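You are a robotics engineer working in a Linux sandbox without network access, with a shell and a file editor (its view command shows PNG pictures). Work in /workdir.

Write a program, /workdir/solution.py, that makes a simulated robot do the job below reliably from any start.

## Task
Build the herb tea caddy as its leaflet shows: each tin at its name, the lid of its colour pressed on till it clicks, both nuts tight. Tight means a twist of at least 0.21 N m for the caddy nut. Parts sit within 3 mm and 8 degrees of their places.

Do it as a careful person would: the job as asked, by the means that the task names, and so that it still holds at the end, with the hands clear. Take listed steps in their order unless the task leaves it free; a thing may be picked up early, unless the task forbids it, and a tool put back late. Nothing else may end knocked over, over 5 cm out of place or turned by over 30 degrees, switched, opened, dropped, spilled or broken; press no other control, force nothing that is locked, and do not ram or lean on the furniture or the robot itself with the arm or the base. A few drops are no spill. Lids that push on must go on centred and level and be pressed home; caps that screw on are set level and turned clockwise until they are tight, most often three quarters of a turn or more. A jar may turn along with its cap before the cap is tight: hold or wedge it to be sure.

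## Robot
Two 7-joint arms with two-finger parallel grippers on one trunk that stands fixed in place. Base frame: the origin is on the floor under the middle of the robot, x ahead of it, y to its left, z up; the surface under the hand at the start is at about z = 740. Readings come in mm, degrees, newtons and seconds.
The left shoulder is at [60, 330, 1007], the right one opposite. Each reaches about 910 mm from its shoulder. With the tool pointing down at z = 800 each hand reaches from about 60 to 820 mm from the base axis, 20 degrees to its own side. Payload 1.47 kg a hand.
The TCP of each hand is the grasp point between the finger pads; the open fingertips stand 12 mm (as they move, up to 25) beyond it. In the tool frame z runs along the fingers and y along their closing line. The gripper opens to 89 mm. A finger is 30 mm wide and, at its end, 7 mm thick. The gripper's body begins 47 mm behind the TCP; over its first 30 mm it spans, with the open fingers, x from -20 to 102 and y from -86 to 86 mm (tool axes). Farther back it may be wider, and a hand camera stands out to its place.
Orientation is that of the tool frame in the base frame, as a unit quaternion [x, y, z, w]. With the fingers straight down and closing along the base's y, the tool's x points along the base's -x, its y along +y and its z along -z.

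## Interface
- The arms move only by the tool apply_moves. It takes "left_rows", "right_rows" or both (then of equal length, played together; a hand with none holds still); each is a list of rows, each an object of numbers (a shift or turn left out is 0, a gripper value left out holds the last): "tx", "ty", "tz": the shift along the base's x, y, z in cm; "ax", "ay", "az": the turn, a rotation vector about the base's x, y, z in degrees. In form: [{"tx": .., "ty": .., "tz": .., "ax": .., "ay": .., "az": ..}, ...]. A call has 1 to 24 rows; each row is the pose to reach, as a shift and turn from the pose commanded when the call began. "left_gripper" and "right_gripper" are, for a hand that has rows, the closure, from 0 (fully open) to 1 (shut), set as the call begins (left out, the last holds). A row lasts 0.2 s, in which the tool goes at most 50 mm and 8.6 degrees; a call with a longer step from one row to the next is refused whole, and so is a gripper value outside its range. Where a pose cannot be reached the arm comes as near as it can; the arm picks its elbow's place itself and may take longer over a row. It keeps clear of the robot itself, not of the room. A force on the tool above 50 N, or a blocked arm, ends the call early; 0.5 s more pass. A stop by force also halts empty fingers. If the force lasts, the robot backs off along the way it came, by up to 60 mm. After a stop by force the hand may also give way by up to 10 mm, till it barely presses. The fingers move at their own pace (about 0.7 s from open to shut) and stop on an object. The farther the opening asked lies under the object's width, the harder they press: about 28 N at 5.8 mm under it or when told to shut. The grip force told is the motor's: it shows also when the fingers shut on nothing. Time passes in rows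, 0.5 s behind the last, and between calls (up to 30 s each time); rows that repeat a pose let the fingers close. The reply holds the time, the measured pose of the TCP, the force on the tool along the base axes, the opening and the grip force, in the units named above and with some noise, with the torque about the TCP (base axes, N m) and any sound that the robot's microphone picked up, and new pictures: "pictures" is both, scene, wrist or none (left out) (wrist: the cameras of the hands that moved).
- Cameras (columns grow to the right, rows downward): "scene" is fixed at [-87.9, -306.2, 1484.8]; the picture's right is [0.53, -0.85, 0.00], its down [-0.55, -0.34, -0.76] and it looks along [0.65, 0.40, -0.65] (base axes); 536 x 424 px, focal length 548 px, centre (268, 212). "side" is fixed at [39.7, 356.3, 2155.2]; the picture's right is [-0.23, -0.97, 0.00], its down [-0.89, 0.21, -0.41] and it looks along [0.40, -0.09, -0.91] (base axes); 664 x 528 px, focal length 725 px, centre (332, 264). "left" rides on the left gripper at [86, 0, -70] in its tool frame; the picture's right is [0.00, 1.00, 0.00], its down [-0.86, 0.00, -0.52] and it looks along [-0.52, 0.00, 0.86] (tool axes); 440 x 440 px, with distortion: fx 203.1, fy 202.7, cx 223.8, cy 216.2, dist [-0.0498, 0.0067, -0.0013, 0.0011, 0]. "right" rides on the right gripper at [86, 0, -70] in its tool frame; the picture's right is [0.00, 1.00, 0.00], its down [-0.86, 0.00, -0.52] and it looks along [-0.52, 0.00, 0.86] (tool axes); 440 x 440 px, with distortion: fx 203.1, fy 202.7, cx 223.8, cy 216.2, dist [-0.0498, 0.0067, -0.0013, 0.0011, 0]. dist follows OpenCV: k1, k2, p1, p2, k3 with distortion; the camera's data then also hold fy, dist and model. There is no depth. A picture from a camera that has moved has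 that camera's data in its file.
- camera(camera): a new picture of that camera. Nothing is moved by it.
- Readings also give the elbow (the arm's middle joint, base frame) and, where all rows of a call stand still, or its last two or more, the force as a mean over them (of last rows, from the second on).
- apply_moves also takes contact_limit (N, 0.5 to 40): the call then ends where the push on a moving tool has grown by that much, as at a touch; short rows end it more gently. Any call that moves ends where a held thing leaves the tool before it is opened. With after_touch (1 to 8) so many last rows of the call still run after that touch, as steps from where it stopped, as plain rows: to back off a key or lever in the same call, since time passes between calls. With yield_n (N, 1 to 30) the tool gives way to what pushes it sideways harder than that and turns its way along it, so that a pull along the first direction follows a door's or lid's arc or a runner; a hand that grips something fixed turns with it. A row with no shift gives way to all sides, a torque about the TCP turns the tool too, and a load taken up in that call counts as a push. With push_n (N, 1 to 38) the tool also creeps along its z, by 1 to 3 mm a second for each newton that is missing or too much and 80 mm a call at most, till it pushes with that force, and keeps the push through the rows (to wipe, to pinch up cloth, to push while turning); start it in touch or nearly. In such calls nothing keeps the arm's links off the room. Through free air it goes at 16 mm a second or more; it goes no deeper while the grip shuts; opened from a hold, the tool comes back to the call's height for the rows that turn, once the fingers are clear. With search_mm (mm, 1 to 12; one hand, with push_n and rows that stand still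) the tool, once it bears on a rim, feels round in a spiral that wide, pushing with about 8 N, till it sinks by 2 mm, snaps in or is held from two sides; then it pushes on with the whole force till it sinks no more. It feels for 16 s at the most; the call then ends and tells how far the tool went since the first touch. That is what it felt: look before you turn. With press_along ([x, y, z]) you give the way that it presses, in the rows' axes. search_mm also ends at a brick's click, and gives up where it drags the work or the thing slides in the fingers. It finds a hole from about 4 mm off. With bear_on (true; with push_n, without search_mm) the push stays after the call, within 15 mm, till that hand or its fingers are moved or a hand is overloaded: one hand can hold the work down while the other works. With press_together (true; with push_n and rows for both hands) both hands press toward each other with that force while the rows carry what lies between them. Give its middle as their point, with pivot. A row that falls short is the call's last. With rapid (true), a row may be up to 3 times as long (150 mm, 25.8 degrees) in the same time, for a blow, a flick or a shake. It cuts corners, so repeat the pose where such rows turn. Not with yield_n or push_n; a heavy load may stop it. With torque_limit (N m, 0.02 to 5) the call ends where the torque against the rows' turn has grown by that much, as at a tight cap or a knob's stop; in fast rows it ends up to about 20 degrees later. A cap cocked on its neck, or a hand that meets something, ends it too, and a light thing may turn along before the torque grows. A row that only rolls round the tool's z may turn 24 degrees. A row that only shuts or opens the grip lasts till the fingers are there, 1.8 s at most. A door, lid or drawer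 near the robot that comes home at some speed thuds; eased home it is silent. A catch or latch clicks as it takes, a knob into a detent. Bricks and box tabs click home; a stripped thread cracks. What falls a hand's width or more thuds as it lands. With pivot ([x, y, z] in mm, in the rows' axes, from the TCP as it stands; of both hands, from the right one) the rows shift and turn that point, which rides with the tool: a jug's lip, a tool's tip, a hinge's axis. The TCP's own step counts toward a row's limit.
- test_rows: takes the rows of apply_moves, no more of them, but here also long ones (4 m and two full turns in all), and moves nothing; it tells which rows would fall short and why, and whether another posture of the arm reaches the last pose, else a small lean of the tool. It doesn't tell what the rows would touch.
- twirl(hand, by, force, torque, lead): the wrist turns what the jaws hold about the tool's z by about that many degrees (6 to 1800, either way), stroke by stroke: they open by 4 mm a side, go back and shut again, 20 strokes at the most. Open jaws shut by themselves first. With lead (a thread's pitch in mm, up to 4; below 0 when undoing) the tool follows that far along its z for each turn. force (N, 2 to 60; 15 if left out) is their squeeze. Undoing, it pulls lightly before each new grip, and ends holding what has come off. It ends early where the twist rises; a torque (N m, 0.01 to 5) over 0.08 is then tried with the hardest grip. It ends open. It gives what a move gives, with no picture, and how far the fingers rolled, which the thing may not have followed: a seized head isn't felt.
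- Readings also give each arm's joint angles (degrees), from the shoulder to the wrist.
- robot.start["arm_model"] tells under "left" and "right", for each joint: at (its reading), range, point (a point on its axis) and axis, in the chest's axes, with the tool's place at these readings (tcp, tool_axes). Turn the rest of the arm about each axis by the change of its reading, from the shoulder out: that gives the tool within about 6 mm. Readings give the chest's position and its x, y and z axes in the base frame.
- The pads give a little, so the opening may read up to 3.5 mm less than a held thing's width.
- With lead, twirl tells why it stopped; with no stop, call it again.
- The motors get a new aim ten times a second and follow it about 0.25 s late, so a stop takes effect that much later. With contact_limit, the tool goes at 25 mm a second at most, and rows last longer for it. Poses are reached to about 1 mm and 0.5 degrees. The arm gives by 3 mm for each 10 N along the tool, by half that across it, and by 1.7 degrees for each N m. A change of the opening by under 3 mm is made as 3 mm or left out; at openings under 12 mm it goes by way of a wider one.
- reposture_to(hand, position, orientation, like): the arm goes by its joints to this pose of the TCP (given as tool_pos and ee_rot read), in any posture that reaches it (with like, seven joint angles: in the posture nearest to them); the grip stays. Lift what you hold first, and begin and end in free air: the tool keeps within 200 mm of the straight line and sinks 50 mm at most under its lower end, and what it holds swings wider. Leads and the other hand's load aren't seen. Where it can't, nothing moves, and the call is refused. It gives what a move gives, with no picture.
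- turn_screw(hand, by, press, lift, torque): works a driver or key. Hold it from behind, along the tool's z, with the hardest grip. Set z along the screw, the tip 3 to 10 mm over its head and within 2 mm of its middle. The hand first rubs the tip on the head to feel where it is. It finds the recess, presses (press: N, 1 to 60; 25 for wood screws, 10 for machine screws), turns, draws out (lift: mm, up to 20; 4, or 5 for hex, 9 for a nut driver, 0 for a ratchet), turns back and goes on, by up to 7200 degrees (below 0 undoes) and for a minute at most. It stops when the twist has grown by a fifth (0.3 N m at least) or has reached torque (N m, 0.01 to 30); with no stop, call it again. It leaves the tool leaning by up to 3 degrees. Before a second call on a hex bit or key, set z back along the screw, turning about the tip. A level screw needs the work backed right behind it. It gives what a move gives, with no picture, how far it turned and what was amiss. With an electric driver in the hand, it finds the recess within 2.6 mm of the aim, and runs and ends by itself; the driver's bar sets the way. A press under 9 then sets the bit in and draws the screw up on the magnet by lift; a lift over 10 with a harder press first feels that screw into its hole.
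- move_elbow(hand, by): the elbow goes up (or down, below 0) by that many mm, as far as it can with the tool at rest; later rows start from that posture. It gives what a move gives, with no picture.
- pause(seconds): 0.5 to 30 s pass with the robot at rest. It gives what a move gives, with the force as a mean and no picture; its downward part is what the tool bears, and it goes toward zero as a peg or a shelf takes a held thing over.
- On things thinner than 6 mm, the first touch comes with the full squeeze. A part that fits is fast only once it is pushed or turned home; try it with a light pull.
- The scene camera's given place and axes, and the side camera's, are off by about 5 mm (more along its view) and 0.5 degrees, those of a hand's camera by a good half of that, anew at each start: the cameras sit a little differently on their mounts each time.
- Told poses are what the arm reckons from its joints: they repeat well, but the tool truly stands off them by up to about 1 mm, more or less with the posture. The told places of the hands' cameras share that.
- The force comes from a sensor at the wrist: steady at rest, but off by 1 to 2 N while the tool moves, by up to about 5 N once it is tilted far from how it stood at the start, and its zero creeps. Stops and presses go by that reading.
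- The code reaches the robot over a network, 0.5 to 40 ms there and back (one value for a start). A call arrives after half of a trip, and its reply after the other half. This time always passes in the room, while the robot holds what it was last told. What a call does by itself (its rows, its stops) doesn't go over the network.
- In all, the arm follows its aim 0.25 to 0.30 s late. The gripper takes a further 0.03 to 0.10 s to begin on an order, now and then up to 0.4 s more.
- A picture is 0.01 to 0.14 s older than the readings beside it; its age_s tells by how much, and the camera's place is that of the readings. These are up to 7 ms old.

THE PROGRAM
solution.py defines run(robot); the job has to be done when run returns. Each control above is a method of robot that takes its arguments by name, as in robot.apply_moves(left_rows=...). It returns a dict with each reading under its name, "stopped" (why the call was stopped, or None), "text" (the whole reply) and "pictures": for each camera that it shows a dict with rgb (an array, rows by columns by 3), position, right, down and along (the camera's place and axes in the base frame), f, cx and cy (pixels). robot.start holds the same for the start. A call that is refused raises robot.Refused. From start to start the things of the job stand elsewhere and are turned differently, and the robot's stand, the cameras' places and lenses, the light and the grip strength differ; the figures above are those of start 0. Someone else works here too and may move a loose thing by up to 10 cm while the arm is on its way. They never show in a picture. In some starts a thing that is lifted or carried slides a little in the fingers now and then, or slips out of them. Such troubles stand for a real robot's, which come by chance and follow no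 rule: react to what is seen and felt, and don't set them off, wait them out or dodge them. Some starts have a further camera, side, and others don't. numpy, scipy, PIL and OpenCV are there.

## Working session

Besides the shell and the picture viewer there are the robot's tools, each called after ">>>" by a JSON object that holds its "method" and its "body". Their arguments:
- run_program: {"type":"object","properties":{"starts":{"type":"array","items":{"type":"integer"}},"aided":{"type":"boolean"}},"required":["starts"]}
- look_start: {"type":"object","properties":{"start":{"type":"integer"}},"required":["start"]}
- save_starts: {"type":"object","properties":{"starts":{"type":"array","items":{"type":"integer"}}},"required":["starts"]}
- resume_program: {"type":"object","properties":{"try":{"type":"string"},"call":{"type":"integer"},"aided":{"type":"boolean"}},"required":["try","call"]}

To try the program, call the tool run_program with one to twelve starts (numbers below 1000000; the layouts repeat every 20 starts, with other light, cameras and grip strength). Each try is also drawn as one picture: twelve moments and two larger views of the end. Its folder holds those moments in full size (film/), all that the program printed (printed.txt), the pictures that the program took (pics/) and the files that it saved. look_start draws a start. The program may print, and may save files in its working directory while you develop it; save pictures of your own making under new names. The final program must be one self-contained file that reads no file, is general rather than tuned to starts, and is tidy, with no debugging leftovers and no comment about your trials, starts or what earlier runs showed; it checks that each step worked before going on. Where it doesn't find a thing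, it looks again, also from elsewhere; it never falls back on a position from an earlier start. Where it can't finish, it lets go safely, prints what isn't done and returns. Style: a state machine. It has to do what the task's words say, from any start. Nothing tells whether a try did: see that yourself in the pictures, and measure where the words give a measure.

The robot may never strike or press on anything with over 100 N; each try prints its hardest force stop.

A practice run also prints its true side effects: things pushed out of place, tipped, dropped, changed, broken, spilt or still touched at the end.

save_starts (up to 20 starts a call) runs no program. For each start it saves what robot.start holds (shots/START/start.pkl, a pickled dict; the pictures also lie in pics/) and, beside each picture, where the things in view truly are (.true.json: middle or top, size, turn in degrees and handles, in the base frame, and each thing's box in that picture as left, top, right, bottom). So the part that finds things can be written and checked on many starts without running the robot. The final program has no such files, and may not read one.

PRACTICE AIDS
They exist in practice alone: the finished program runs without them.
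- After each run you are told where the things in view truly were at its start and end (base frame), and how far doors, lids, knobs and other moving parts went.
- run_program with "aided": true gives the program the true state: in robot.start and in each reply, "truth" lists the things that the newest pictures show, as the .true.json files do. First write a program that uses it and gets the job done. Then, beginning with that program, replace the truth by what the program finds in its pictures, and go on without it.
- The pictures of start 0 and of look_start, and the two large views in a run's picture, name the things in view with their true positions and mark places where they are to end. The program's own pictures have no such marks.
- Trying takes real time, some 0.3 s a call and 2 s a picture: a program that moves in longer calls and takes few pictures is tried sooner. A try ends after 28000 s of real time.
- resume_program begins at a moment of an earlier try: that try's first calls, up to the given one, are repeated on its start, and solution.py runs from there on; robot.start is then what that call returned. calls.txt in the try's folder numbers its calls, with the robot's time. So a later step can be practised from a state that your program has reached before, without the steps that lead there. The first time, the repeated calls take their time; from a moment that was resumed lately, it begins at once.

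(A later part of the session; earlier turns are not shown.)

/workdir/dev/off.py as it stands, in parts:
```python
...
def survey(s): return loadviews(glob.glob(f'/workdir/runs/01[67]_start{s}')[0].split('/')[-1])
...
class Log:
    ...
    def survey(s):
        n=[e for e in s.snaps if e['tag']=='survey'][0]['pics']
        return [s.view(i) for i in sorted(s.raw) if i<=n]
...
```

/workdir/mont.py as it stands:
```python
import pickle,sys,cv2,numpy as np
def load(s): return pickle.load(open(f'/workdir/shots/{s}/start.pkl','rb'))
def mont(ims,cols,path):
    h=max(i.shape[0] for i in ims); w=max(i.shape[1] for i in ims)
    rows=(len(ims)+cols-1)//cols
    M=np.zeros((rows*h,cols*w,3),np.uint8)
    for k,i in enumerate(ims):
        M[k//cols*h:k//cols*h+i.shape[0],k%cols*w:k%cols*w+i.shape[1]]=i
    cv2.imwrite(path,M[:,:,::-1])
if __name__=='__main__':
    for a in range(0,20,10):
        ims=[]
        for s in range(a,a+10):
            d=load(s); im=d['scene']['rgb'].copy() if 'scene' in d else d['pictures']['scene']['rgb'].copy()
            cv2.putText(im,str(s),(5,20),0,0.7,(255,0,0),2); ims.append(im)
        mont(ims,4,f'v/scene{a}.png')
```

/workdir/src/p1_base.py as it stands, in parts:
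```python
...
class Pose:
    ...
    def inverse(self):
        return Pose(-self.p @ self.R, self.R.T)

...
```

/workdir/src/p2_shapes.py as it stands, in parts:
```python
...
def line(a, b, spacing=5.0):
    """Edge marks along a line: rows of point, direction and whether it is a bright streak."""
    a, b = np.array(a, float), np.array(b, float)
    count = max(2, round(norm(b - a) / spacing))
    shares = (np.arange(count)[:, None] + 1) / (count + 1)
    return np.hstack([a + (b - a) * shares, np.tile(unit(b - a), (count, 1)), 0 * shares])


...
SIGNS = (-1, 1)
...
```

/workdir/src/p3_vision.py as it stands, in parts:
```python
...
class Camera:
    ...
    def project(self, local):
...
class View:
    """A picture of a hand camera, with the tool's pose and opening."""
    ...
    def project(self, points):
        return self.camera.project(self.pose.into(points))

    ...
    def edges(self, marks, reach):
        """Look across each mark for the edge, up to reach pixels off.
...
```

View /tmp/a.png

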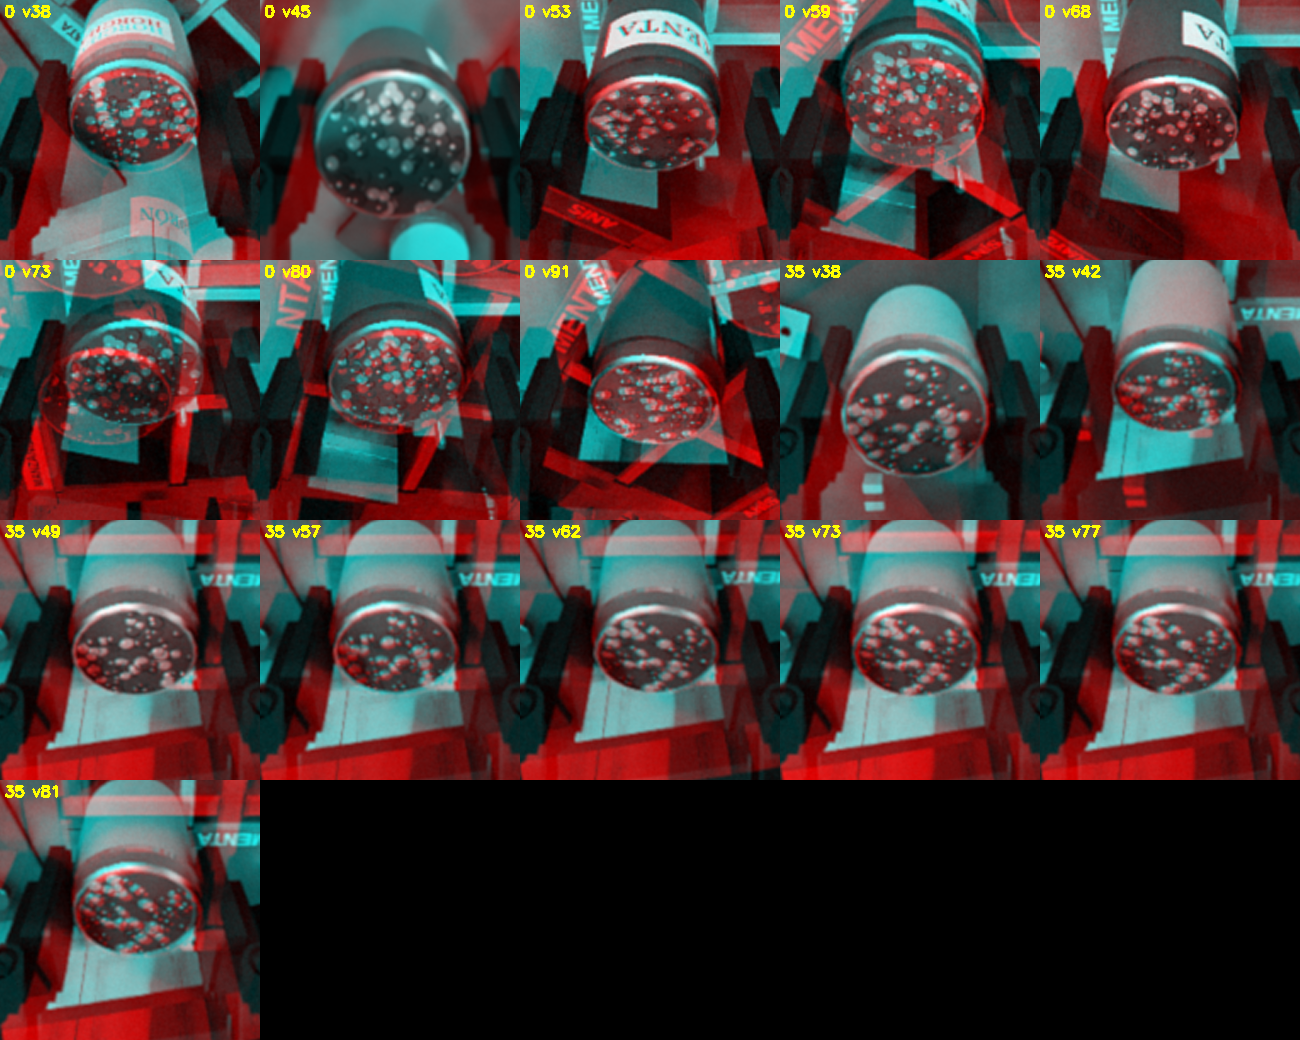

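```bash
cd /workdir && head -c 900 shots/0/pics/*left.true.json; echo; cat > dev/t2.py <<'EOF'
exec(open('/workdir/dev/off.py').read())
ims=[]
for run in ('019_start21','019_start24','021_start35'):
    L=Log(run); V=L.survey()
    for n in ('left','right'):
        im=np.mean([v.rgb for v in V if v.camera.name==n],axis=0)
        im=np.uint8(255*(im/255)**.6)[130:370]
        ims.append(cv2.resize(im,None,fx=1.5,fy=1.5,interpolation=cv2.INTER_CUBIC))
mont(ims,2,'/tmp/a.png')
EOF
export OMP_NUM_THREADS=1 OPENBLAS_NUM_THREADS=1; python dev/t2.py
```

```text
{"time_s": 0.0, "things": [{"name": "herb caddy box", "centre": [554.0, 237.0, 774.0], "size": [272.0, 148.0, 69.0], "yaw": 18.0, "tilt": 0, "foot_top_z": [740.0, 809.0], "box": [152, 130, 272, 272]}, {"name": "long divider", "centre": [547.0, 523.0, 767.0], "size": [179.0, 8.0, 37.0], "yaw": -89.0, "tilt": 0, "foot_top_z": [749.0, 786.0], "box": [322, 197, 429, 212]}, {"name": "cross divider", "centre": [626.0, 596.0, 767.0], "size": [119.0, 8.0, 37.0], "yaw": -89.0, "tilt": 0, "foot_top_z": [749.0, 786.0], "box": [361, 231, 429, 246]}, {"name": "cross divider", "centre": [628.0, 452.0, 767.0], "size": [119.0, 8.0, 37.0], "yaw": -89.0, "tilt": 0, "foot_top_z": [749.0, 786.0], "box": [293, 233, 359, 248]}, {"name": "chamomile tin", "centre": [705.0, -182.0, 779.0], "size": [46.0, 46.0, 60.0], "yaw": -90.0, "tilt": 0, "foot_top_z": [749.0, 809.0], "box": [12, 254, 53, 287]}, {"name": "min
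```

View /tmp/a.png

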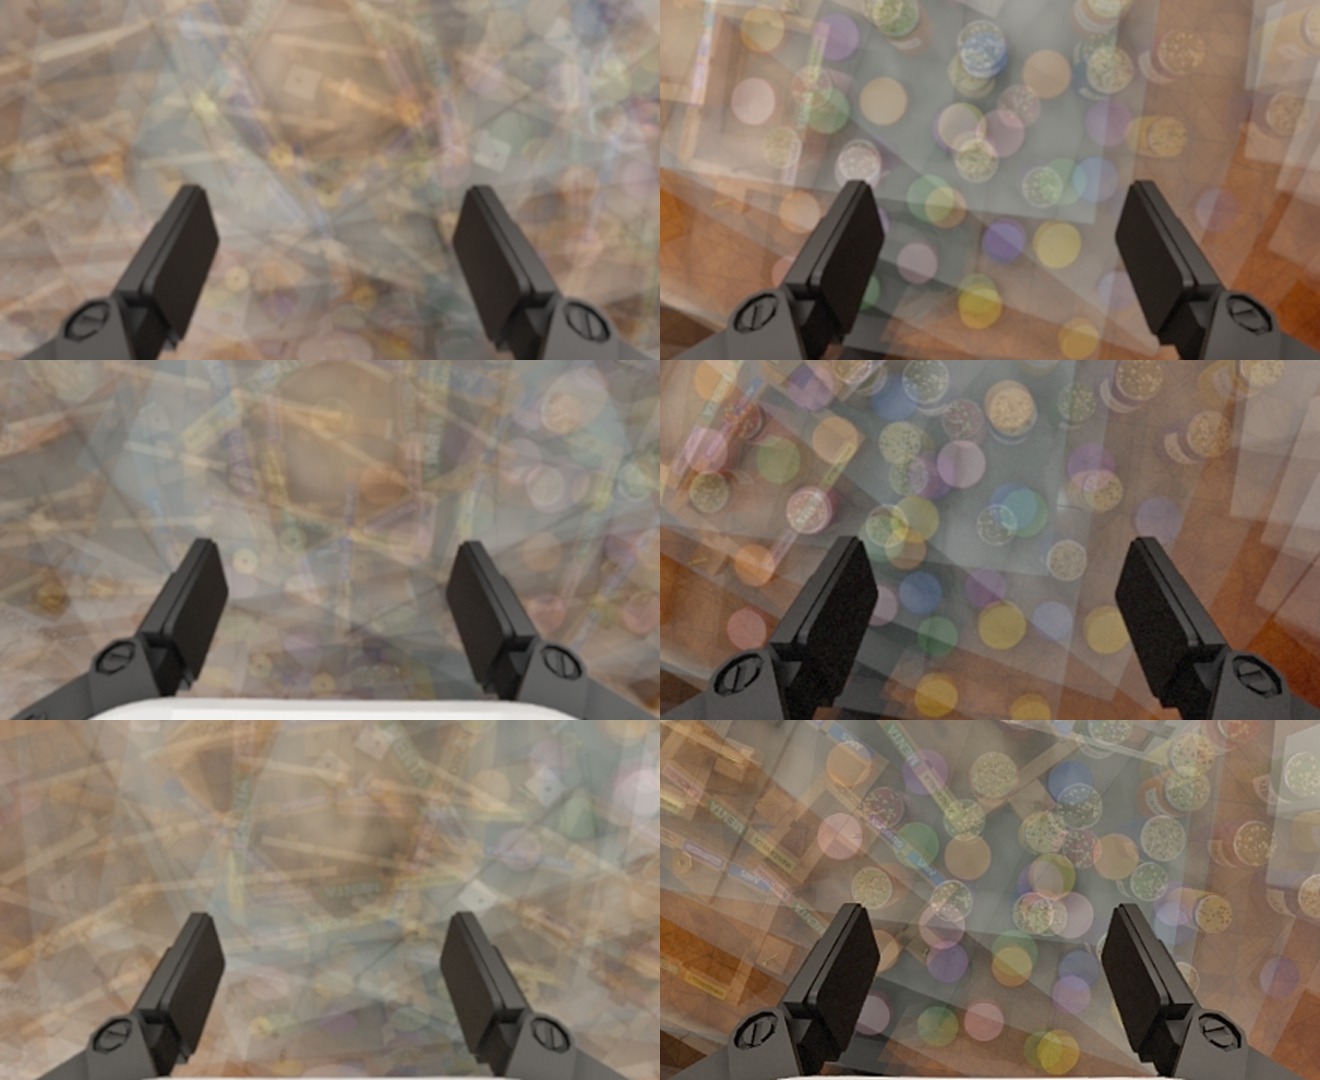

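```bash
cd /workdir && cat > dev/fing.py <<'EOF'
exec(open('/workdir/dev/off.py').read())
from scipy.optimize import least_squares
runs=['018']+[f'019_start{s}' for s in range(21,31)]+[f'021_start{s}' for s in (0,31,33,34,35)]
D=[]
for run in runs:
    L=Log(run); V=L.survey()
    for n in ('left','right'):
        W=[v for v in V if v.camera.name==n]; cam=W[0].camera; P=cam.told
        v=View(cam,dict(rgb=np.mean([w.rgb for w in W],axis=0),position=P.p,right=P.x,down=P.y,along=P.z),88.8); D.append((L.start,n,v))
def marks(q):
    a,b,c,d=q; M=[];I=[]
    for s in SIGNS:
        for k,l in enumerate([line((-15,s*(44.4+a),-20),(-15,s*(44.4+a),9),2),line((-13,s*(44.4+b),12),(13,s*(44.4+b),12),2),line((15,s*46.5,12+c),(15,s*50,12+c),.5),line((15,s*(50.5+d),-3),(15,s*(50.5+d),11),1.5)]):
            M.append(l); I+=[k]*len(l)
    return np.vstack(M),np.array(I)
q=np.array([.5,.5,-.5,0]); off=np.zeros((len(D),3))
for reach in (5,3,2,1.5):
    obs=[]
    for (s,n,v),o in zip(D,off):
        m,I=marks(q); m[:,:3]+=o; obs.append(v.edges(m,reach))
    def res(x,prior=True):
        q=x[:4]; off=x[4:].reshape(-1,3); m,I=marks(q)
        r=[((v.project(m[:,:3]+o)-f)*ac).sum(1)*g for (s,n,v),o,(f,ac,g) in zip(D,off,obs)]
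        return np.concatenate(r+[off.mean(0)[[0,2]]*300]) if prior else np.array(r)
    x=least_squares(res,np.r_[q,off.ravel()],loss='cauchy',f_scale=.4).x; q=x[:4]; off=x[4:].reshape(-1,3)
np.set_printoptions(precision=2); print(q); r=res(x,False); m,I=marks(q)
print('rms',[round(float(np.sqrt((r[:,I==k]**2).mean())),2) for k in range(4)])
for (s,n,v),o in zip(D,off):
    d=v.camera.told.inverse()@v.camera.mount
    print(s,n,o,'mountcorr',v.camera.mount.p-v.camera.told.p,'f',v.camera.focal[0])
EOF
export OMP_NUM_THREADS=1 OPENBLAS_NUM_THREADS=1; python dev/fing.py | sort -k2,2 -s
```

```text
[ 0.33  1.33 -2.37  1.46]
rms [0.18, 0.22, 0.19, 0.27]
0 left [ 0.78  0.78 -0.77] mountcorr [0.85 1.76 0.96] f 203.1
21 left [ 0.28 -0.71 -0.21] mountcorr [-3.23 -0.05  2.62] f 203.1
22 left [-1.04  0.24  0.43] mountcorr [-0.72  1.49 -3.11] f 203.1
23 left [ 0.2  -0.88 -0.13] mountcorr [-0.72 -2.41 -4.73] f 203.1
24 left [-1.29 -0.46 -0.24] mountcorr [ 0.27 -1.04 -5.24] f 203.1
25 left [ 0.27  0.78 -0.01] mountcorr [ 1.33 -1.6  -2.65] f 203.1
26 left [-0.92  0.69  0.36] mountcorr [ 0.3   0.44 -5.08] f 203.1
27 left [-0.63 -0.4   0.58] mountcorr [ 2.7  -0.77 -4.37] f 203.1
28 left [-1.18 -0.34 -0.38] mountcorr [-2.39  2.81  0.48] f 203.1
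29 left [ 0.58  0.23 -0.56] mountcorr [-1.55  0.75 -3.3 ] f 203.1
30 left [-0.8   1.29 -0.27] mountcorr [ 4.35  2.17 -3.61] f 203.1
0 left [ 0.84  0.77 -0.18] mountcorr [0.99 1.75 1.64] f 203.1
31 left [-0.84  1.15  0.39] mountcorr [ 0.61 -0.27 -0.83] f 203.1
33 left [ 0.34  1.16 -0.32] mountcorr [-1.45 -0.5  -0.27] f 203.1
34 left [ 0.32  1.35 -0.24] mountcorr [ 0.06 -0.35 -2.13] f 203.1
35 left [-0.82  1.25  0.51] mountcorr [ 5.24  1.4  -3.18] f 203.1
0 right [ 1.84 -0.42 -0.59] mountcorr [ 3.21 -1.27  0.29] f 203.1
21 right [0.37 1.17 0.25] mountcorr [-3.08  0.82  1.78] f 203.1
22 right [0.52 1.06 0.61] mountcorr [-2.    0.49  0.65] f 203.1
23 right [-0.25  1.21  0.04] mountcorr [ 2.71  3.78 -6.44] f 203.1
24 right [-0.32  1.04 -0.8 ] mountcorr [-7.8   0.78  1.94] f 203.1
25 right [0.11 0.08 0.02] mountcorr [ 0.9   0.85 -4.46] f 203.1
26 right [-0.27  0.24  0.29] mountcorr [-1.57 -0.24  5.92] f 203.1
27 right [-0.63  2.    0.56] mountcorr [ 0.55  0.39 -5.6 ] f 203.1
28 right [ 0.5   1.   -0.18] mountcorr [-3.68  2.57  2.93] f 203.1
29 right [ 0.74  0.25 -0.56] mountcorr [ 3.23 -0.04  1.65] f 203.1
30 right [0.   0.82 0.6 ] mountcorr [-3.11 -1.13  1.82] f 203.1
0 right [ 1.56  0.17 -0.32] mountcorr [ 2.91 -0.56  0.57] f 203.1
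31 right [-0.38  0.61  0.52] mountcorr [0.6  1.54 0.08] f 203.1
33 right [-0.39  0.8  -0.14] mountcorr [-1.11  2.25 -5.09] f 203.1
34 right [-0.02  0.14 -0.05] mountcorr [ 2.83  2.84 -4.44] f 203.1
35 right [0.5  1.63 0.82] mountcorr [ 0.86  3.12 -1.2 ] f 203.1
```

```bash
cd /workdir && ls && wc -l src/*.py dev/*.py && cat src/p1_base.py src/p2_shapes.py
```

```text
build.py
cal0.pkl
dev
geo.py
lg
mont.py
pics
runs
sh.py
shots
solution.py
src
start0
truth.pkl
v
   114 src/p1_base.py
   288 src/p2_shapes.py
   357 src/p3_vision.py
   158 src/p4_motion.py
   345 src/p5_plan.py
   439 src/p6_job.py
    27 dev/e1.py
    14 dev/e10.py
    13 dev/e11.py
    24 dev/e2.py
    23 dev/e3.py
    19 dev/e4.py
    23 dev/e5.py
    19 dev/e6.py
    17 dev/e7.py
    12 dev/e8.py
    19 dev/e9.py
    30 dev/fing.py
    15 dev/inhand.py
    13 dev/m1.py
    12 dev/m2.py
    35 dev/m3.py
    19 dev/m4.py
    28 dev/m5.py
    36 dev/m6.py
    20 dev/m7.py
    11 dev/m8.py
    64 dev/off.py
    13 dev/pairs.py
    90 dev/shim.py
    13 dev/show.py
     3 dev/sub.py
    20 dev/t1.py
     9 dev/t2.py
    40 dev/t3.py
    69 dev/xarm.py
    38 dev/xlib.py
  2489 total
import functools
import itertools
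import math
import operator
from dataclasses import dataclass

import cv2
import numpy as np
from scipy.spatial.transform import Rotation

UP = np.array([0.0, 0.0, 1.0])
LEVEL = np.array([1.0, 1.0, 0.0])
FULL_GAP = 88.8
TABLE = 740.0
first_item = operator.itemgetter(0)


def unit(v):
    v = np.asarray(v, float)
    return v / np.maximum(np.linalg.norm(v, axis=-1, keepdims=True), 1e-9)


def norm(v):
    return float(np.linalg.norm(v))


def rot(vector):
    """Rotation matrix of a rotation vector in degrees."""
    return cv2.Rodrigues(np.radians(np.asarray(vector, float)))[0]


def rotvec(matrix):
    return Rotation.from_matrix(matrix).as_rotvec(degrees=True)


def spin(degrees):
    return rot(UP * degrees)


def angle(a, b):
    return math.degrees(math.atan2(norm(cross(a, b)), np.dot(a, b)))


def wrap(degrees, period=360.0):
    return (degrees + period / 2) % period - period / 2


def heading(v):
    return math.degrees(math.atan2(v[1], v[0]))


def cross(a, b):
    return np.array([a[1] * b[2] - a[2] * b[1], a[2] * b[0] - a[0] * b[2], a[0] * b[1] - a[1] * b[0]])


def swing(a, b):
    """The shortest rotation that takes direction a to direction b."""
    axis = cross(a, b)
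    if norm(axis) < 1e-7:
        axis = cross(a, [1.0, 0.3, 0.1])
    return rot(axis / norm(axis) * angle(a, b))


class Pose:
    """A rigid frame: place p and axes R (as columns)."""

    def __init__(self, p=(0, 0, 0), R=None):
        self.p = np.array(p, float)
        self.R = np.eye(3) if R is None else np.array(R, float)

    def __matmul__(self, other):
        return Pose(self.p + self.R @ other.p, self.R @ other.R)

    def inverse(self):
        return Pose(-self.p @ self.R, self.R.T)

    def out(self, points):
        return np.asarray(points, float) @ self.R.T + self.p

    def into(self, points):
        return (np.asarray(points, float) - self.p) @ self.R

    def shifted(self, shift):
        return Pose(self.p + shift, self.R)

    def turned(self, matrix, about=None):
        about = self.p if about is None else about
        return Pose(about + matrix @ (self.p - about), matrix @ self.R)

    def apart(self, other):
        """The distance to the other pose, with each degree of turn counted as a millimetre."""
        return norm(self.p - other.p) + norm(rotvec(self.R @ other.R.T))

    @property
    def x(self):
        return self.R[:, 0]

    @property
    def y(self):
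        return self.R[:, 1]

    @property
    def z(self):
        return self.R[:, 2]


def downward(yaw):
    """Tool axes with the fingers down and the camera looking toward the heading yaw."""
    return spin(yaw) @ np.diag([-1.0, 1.0, -1.0])


def tip_length(gap):
    """How far the fingertips stand beyond the TCP at this opening."""
    return math.sqrt(55.0 ** 2 - (35.5 - (FULL_GAP - gap) / 2) ** 2) - 30.0


# ---------------------------------------------------------------- shapes

class Solid:
    """A block given by its half sizes or, with round=True, a drum about its z."""

    def __init__(self, centre, half, round=False, turn=(0, 0, 0)):
        self.pose = Pose(centre, rot(turn))
        self.half = np.array(half, float)
        self.round = round

    def distance(self, points):
        q = np.abs(self.pose.into(points))
        if self.round:
            q = np.stack([np.hypot(q[..., 0], q[..., 1]), q[..., 2]], -1) - self.half[1:]
        else:
            q = q - self.half
        return np.linalg.norm(np.maximum(q, 0), axis=-1) + np.minimum(q.max(-1), 0)

    def hides(self, eye, points, margin):
        """Whether the solid, grown by margin, lies between the eye and each point."""
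        start = self.pose.into(eye)
        ray = self.pose.into(points) - start + 1e-9
        half = np.maximum(self.half + margin, 0.01)
        one, two = (-half - start) / ray, (half - start) / ray
        enter, leave = np.minimum(one, two).max(-1), np.maximum(one, two).min(-1)
        if self.round:
            a, b = (ray[:, :2] ** 2).sum(-1), ray[:, :2] @ start[:2]
            root = np.sqrt(np.maximum(b * b - a * (start[:2] @ start[:2] - half[0] ** 2), 0))
            enter, leave = np.maximum(enter, (-b - root) / a), np.minimum(leave, (-b + root) / a)
        return (enter < leave) & (enter < 1) & (leave > 0)

    def skin(self, spacing):
        """Points spread over the surface."""
        steps = [np.linspace(-h, h, max(2, math.ceil(2 * h / spacing) + 1)) for h in self.half]
        grid = np.stack(np.meshgrid(*steps), -1).reshape(-1, 3)
        grid = grid[(np.abs(grid) > self.half - 1e-6).any(1)]
        if self.round:
            grid[:, :2] = unit(grid[:, :2]) * np.abs(grid[:, :2]).max(1, keepdims=True)
        return self.pose.out(grid)


def block(x, y, z):
    """A block from its three spans; a single number stands for a span about zero."""
    spans = np.array([(-s, s) if np.isscalar(s) else s for s in (x, y, z)], float)
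    return Solid(spans.mean(1), np.abs(spans[:, 1] - spans[:, 0]) / 2)


def drum(radius, low, high, x=0.0):
    return Solid((x, 0, (low + high) / 2), (radius, radius, (high - low) / 2), round=True)


def line(a, b, spacing=5.0):
    """Edge marks along a line: rows of point, direction and whether it is a bright streak."""
    a, b = np.array(a, float), np.array(b, float)
    count = max(2, round(norm(b - a) / spacing))
    shares = (np.arange(count)[:, None] + 1) / (count + 1)
    return np.hstack([a + (b - a) * shares, np.tile(unit(b - a), (count, 1)), 0 * shares])


def ring(radius, z, count=32, x=0.0, streak=False):
    a = np.arange(count) * 2 * math.pi / count
    cos, sin = np.cos(a), np.sin(a)
    return np.stack([x + radius * cos, radius * sin, z + 0 * a, -sin, cos, 0 * a, streak + 0 * a], 1)


def rectangle(x, y, z, spacing=5.0):
    corners = [(x[0], y[0], z), (x[1], y[0], z), (x[1], y[1], z), (x[0], y[1], z)]
    return np.vstack([line(corners[i - 1], corners[i], spacing) for i in range(4)])


SIGNS = (-1, 1)
UPRIGHT, ON_END, ON_SIDE = (0, 0, 0), (0, 90, 0), (90, 0, 0)


class Shape:
    """A kind of thing, with its origin in the middle of its top and its z up.

    solids give its bulk, marks its visible edges and paint its colours. rests lists the ways it
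    may lie, each as a turn, the period of its looks about the vertical and how far it may lean.
    """

    def __init__(self, solids, marks=(), paint=(), rests=(), width=None):
        self.solids, self.paint, self.rests, self.width = solids, paint, rests, width
        self.marks = np.vstack([np.zeros((0, 7)), *marks])
        corners = np.vstack([s.skin(1000) for s in solids])
        self.radius = float(np.linalg.norm(corners, axis=1).max())
        self.skin = np.vstack([s.skin(max(6, self.radius / 12)) for s in solids])
        self.height = -float(corners[:, 2].min())
        self.round = solids[0].round
        self.spots = [(colour, s.skin(max(5, s.half.max() / 5))) for colour, s in paint]

    def edges(self, eye):
        """The marks, and the outlines that its drums show to this eye."""
        found = [self.marks]
        for s in self.solids if self.round else ():
            radius, far = s.half[0], max(norm(eye[:2]), s.half[0] + 0.1)
            for sign in SIGNS:
                way = spin(heading(eye) + sign * math.degrees(math.acos(radius / far)))[:, 0]
                foot = s.pose.p + way * radius
                found.append(line(foot - UP * s.half[2], foot + UP * s.half[2], 4.0))
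        return np.vstack(found)


CELLS = {"pink": (60, 30), "green": (0, 30), "yellow": (-60, 30),
         "orange": (60, -30), "purple": (0, -30), "blue": (-60, -30)}
BOX_DEPTH = 37.0
STUD_X, STUD_TOP = 122.3, 20.0
FOOT_TOP = 7.0


def box_shape():
    solids = [block(102, 74, (-49, -BOX_DEPTH))]
    marks, paint = [], [("wood", block(102, 74, (-20, 0)))]
    for s in SIGNS:
        lug = block((s * 102, s * 136), 17.5, (-16, 0))
        solids += [block(102, (s * 56, s * 74), (-49, 0)), block((s * 86, s * 102), 74, (-49, 0)),
                   lug, drum(3, 0, STUD_TOP, s * STUD_X)]
        paint.append(("wood", lug))
        marks += [line((-102, s * 74, 0), (102, s * 74, 0), 7),
                  line((s * 136, -17.5, 0), (s * 136, 17.5, 0))]
        for t in SIGNS:
            marks += [line((s * 102, t * 20, 0), (s * 102, t * 74, 0)),
                      line((s * 86, t * 5, 0), (s * 86, t * 56, 0)),
                      line((s * 103, t * 17.5, 0), (s * 136, t * 17.5, 0))]
    for colour, (x, y) in CELLS.items():
        near, far = math.copysign(61, y), math.copysign(73, y)
        paint.append((colour, block((x - 24, x + 24), (near + y / 20, far - y / 20), (0, 1.2))))
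        marks.append(line((x - 26, math.copysign(56, y), 0), (x + 26, math.copysign(56, y), 0)))
        if colour != "orange":
            marks.append(line((x - 26, near, 1.2), (x + 26, near, 1.2), 7))
            marks += [line((x + s * 26, near, 1.2), (x + s * 26, far, 1.2), 4) for s in SIGNS]
    return Shape(solids, marks, paint, [(UPRIGHT, 360, 0)])


def divider_shape(half, top_slots):
    body = block(half, 4, (-36.5, 0))
    cuts = [-half] + [x + s * 4.3 for x in top_slots for s in SIGNS] + [half]
    marks = [rectangle(span, (-4, 4), 0, 4) for span in zip(cuts[::2], cuts[1::2])]
    for s in SIGNS:
        marks.append(line((-half, s * 4, -36.5), (half, s * 4, -36.5), 8))
        marks += [line((t * half, s * 4, -36.5), (t * half, s * 4, 0)) for t in SIGNS]
        marks += [line((x, s * 4, -18), (x, s * 4, 0)) for x in cuts[1:-1]]
        if not top_slots:
            marks += [line((t * 4.3, s * 4, -36.5), (t * 4.3, s * 4, -18)) for t in SIGNS]
    return Shape([body], marks, [("pale", body)], [(UPRIGHT, 180, 0), (ON_SIDE, 360, 0)], 8.0)


def tin_shape(colour):
    body, neck = drum(23, -60, -8), drum(21.4, -8, 0)
    marks = [ring(20.5, -0.3, 40, streak=True), ring(23, -60), ring(23, -8.5, 24)]
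    paint = [(colour, body), ("tinted", drum(18, -1, 0))]
    shape = Shape([body, neck], marks, paint, [(UPRIGHT, 0, 15), (ON_END, 360, 0)], 45.8)
    lower = drum(23, -60, -36).skin(6)
    shape.spots = [(colour, lower[lower[:, 2] < -37]), shape.spots[1], ("plain", ring(21.5, -4)[:, :3])]
    return shape


def lid_shape(colour):
    body = drum(24.4, -14, 0)
    marks = [ring(24.0, -0.3, 48), ring(24.4, -14)]
    return Shape([body], marks, [(colour, body)], [(UPRIGHT, 0, 15)], 49.0)


def nut_shape():
    body = drum(13.8, -14, 0)
    marks = [ring(13.4, -0.3), ring(13.8, -14, 20), ring(3.4, 0, 10)]
    return Shape([body], marks, [("brass", body)], [(UPRIGHT, 0, 0), (ON_END, 180, 0)], 27.3)


def handle_shape():
    grip, foot = block(66, 9, (-14, 0)), -76.0
    solids, marks = [grip], []
    for s in SIGNS:
        solids += [block((s * 100, s * 136), 16, (-82, foot)),
                   Solid((s * 85, 0, -39), (2, 8.6, 40), turn=(0, -s * 21.3, 0))]
        marks += [rectangle((s * 100, s * 136), (-16, 16), foot, 4),
                  ring(3.3, foot, 10, s * STUD_X),
                  line((s * 72, -8.6, -2), (s * 72, 8.6, -2), 4)]
        marks += [line((-64, s * 9, z), (64, s * 9, z), 7) for z in (-1.5, -12.5)]
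        marks += [line((s * 101, t * 8.6, foot), (s * 72.5, t * 8.6, -3), 7) for t in SIGNS]
    return Shape(solids, marks, [("wood", grip)], [(UPRIGHT, 180, 0)], 18.0)


def leaflet_shape():
    """A card that leans back, toward its x. Its origin is the middle of its lower edge."""
    card = Pose(R=rot((0, 30, 0)))

    def patch(y, z, half):
        return Solid(card.out((0, y, z)), half, turn=(0, 30, 0))

    corners = card.out([(0, -212, 0), (0, 212, 0), (0, 212, 302), (0, -212, 302)])
    pictures = [(152, 35, 28), (25, 40, 38), (-127, 40, 44)]
    pictures += [(y, 118, 32) for y in (152, 51, -51, -152)]
    solids = [Solid(card.out((2, 0, 151)), (2, 212, 151), turn=(0, 30, 0)),
              block((20, 150), 208, (-5, 20))]
    marks = [line(corners[i - 1], corners[i], 10) for i in range(4)]
    paint = [("tinted", patch(y, z, (6, half, 12))) for y, z, half in pictures]
    return Shape(solids, marks, paint, [((0, 0, -40), 80, 0)])


def mat_shape(x, y):
    body = block(x, y, (-9, 0))
    return Shape([body], [rectangle((-x, x), (-y, y), 0, 8)], [("mat", body)], [(UPRIGHT, 180, 0)])


def stands_shape(half):
    """The small blocks between which a divider stands at first."""
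    solids = [block((x - 8, x + 8), 13, (-36.5, -23)) for x in (-0.64 * half, 0.64 * half)]
    return Shape(solids)


def gripper_solids(gap):
    """The hand in the tool's frame, from the fingertips to the wrist."""
    tip, side = tip_length(gap), gap / 2
    solids = []
    for s in SIGNS:
        solids += [block(15, (s * side, s * (side + 7)), (tip - 18, tip)),
                   block(15, (s * side, s * (side + 11)), (tip - 43, tip - 18)),
                   block(17, (s * side, s * (side + 24)), (tip - 62, tip - 43)),
                   block(20, (0, s * (side + 42)), (-85, min(-40, tip - 62)))]
    return solids + [block((-30, 36), 54, (-170, -47)), drum(52, -300, -170),
                     block((36, 102), 22, (-112, -57))]


@functools.cache
def hand_shape(gap):
    return Shape(gripper_solids(gap))


def hand(tool, gap):
    return Thing("hand", hand_shape(round(gap)), tool)


class Thing:
    """A shape at a pose, with the views that have shown it there."""

    def __init__(self, name, shape, pose=None):
        self.name, self.shape, self.pose = name, shape, pose
        self.views = []
        self.skinned = (None, None, None)

    def at(self, pose):
        return Thing(self.name, self.shape, pose)

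    def distance(self, points):
        local = self.pose.into(points)
        return np.min([s.distance(local) for s in self.shape.solids], axis=0)

    def hides(self, eye, points, margin):
        hidden = np.zeros(len(points), bool)
        rays, toward = unit(points - eye), self.pose.p - eye
        near = toward @ toward - (rays @ toward) ** 2 < (self.shape.radius + 5) ** 2
        if near.any():
            eye, local = self.pose.into(eye), self.pose.into(points[near])
            hidden[near] = np.any([s.hides(eye, local, margin) for s in self.shape.solids], axis=0)
        return hidden

    def surface(self):
        """Points on its surface, and the lowest and highest corner of the box round them."""
        if self.skinned[0] is not self.pose:
            skin = self.pose.out(self.shape.skin)
            self.skinned = (self.pose, skin, np.array([skin.min(0), skin.max(0)]))
        return self.skinned[1:]

    def clearance(self, other, most):
        """The room between the two things, counted up to most."""
        for a, b in ((self, other), (other, self)):
            (skin, bounds), (low, high) = a.surface(), b.surface()[1]
            if (bounds[0] > high + most).any() or (bounds[1] < low - most).any():
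                break
            near = skin[((skin > low - max(most, 0)) & (skin < high + max(most, 0))).all(1)]
            if len(near):
                most = min(most, b.distance(near).min())
        return most

    @property
    def bottom(self):
        return self.surface()[1][0, 2]

    @property
    def middle(self):
        return self.pose.p - self.pose.z * self.shape.height / 2

    @property
    def tilt(self):
        return angle(self.pose.z, UP)
```

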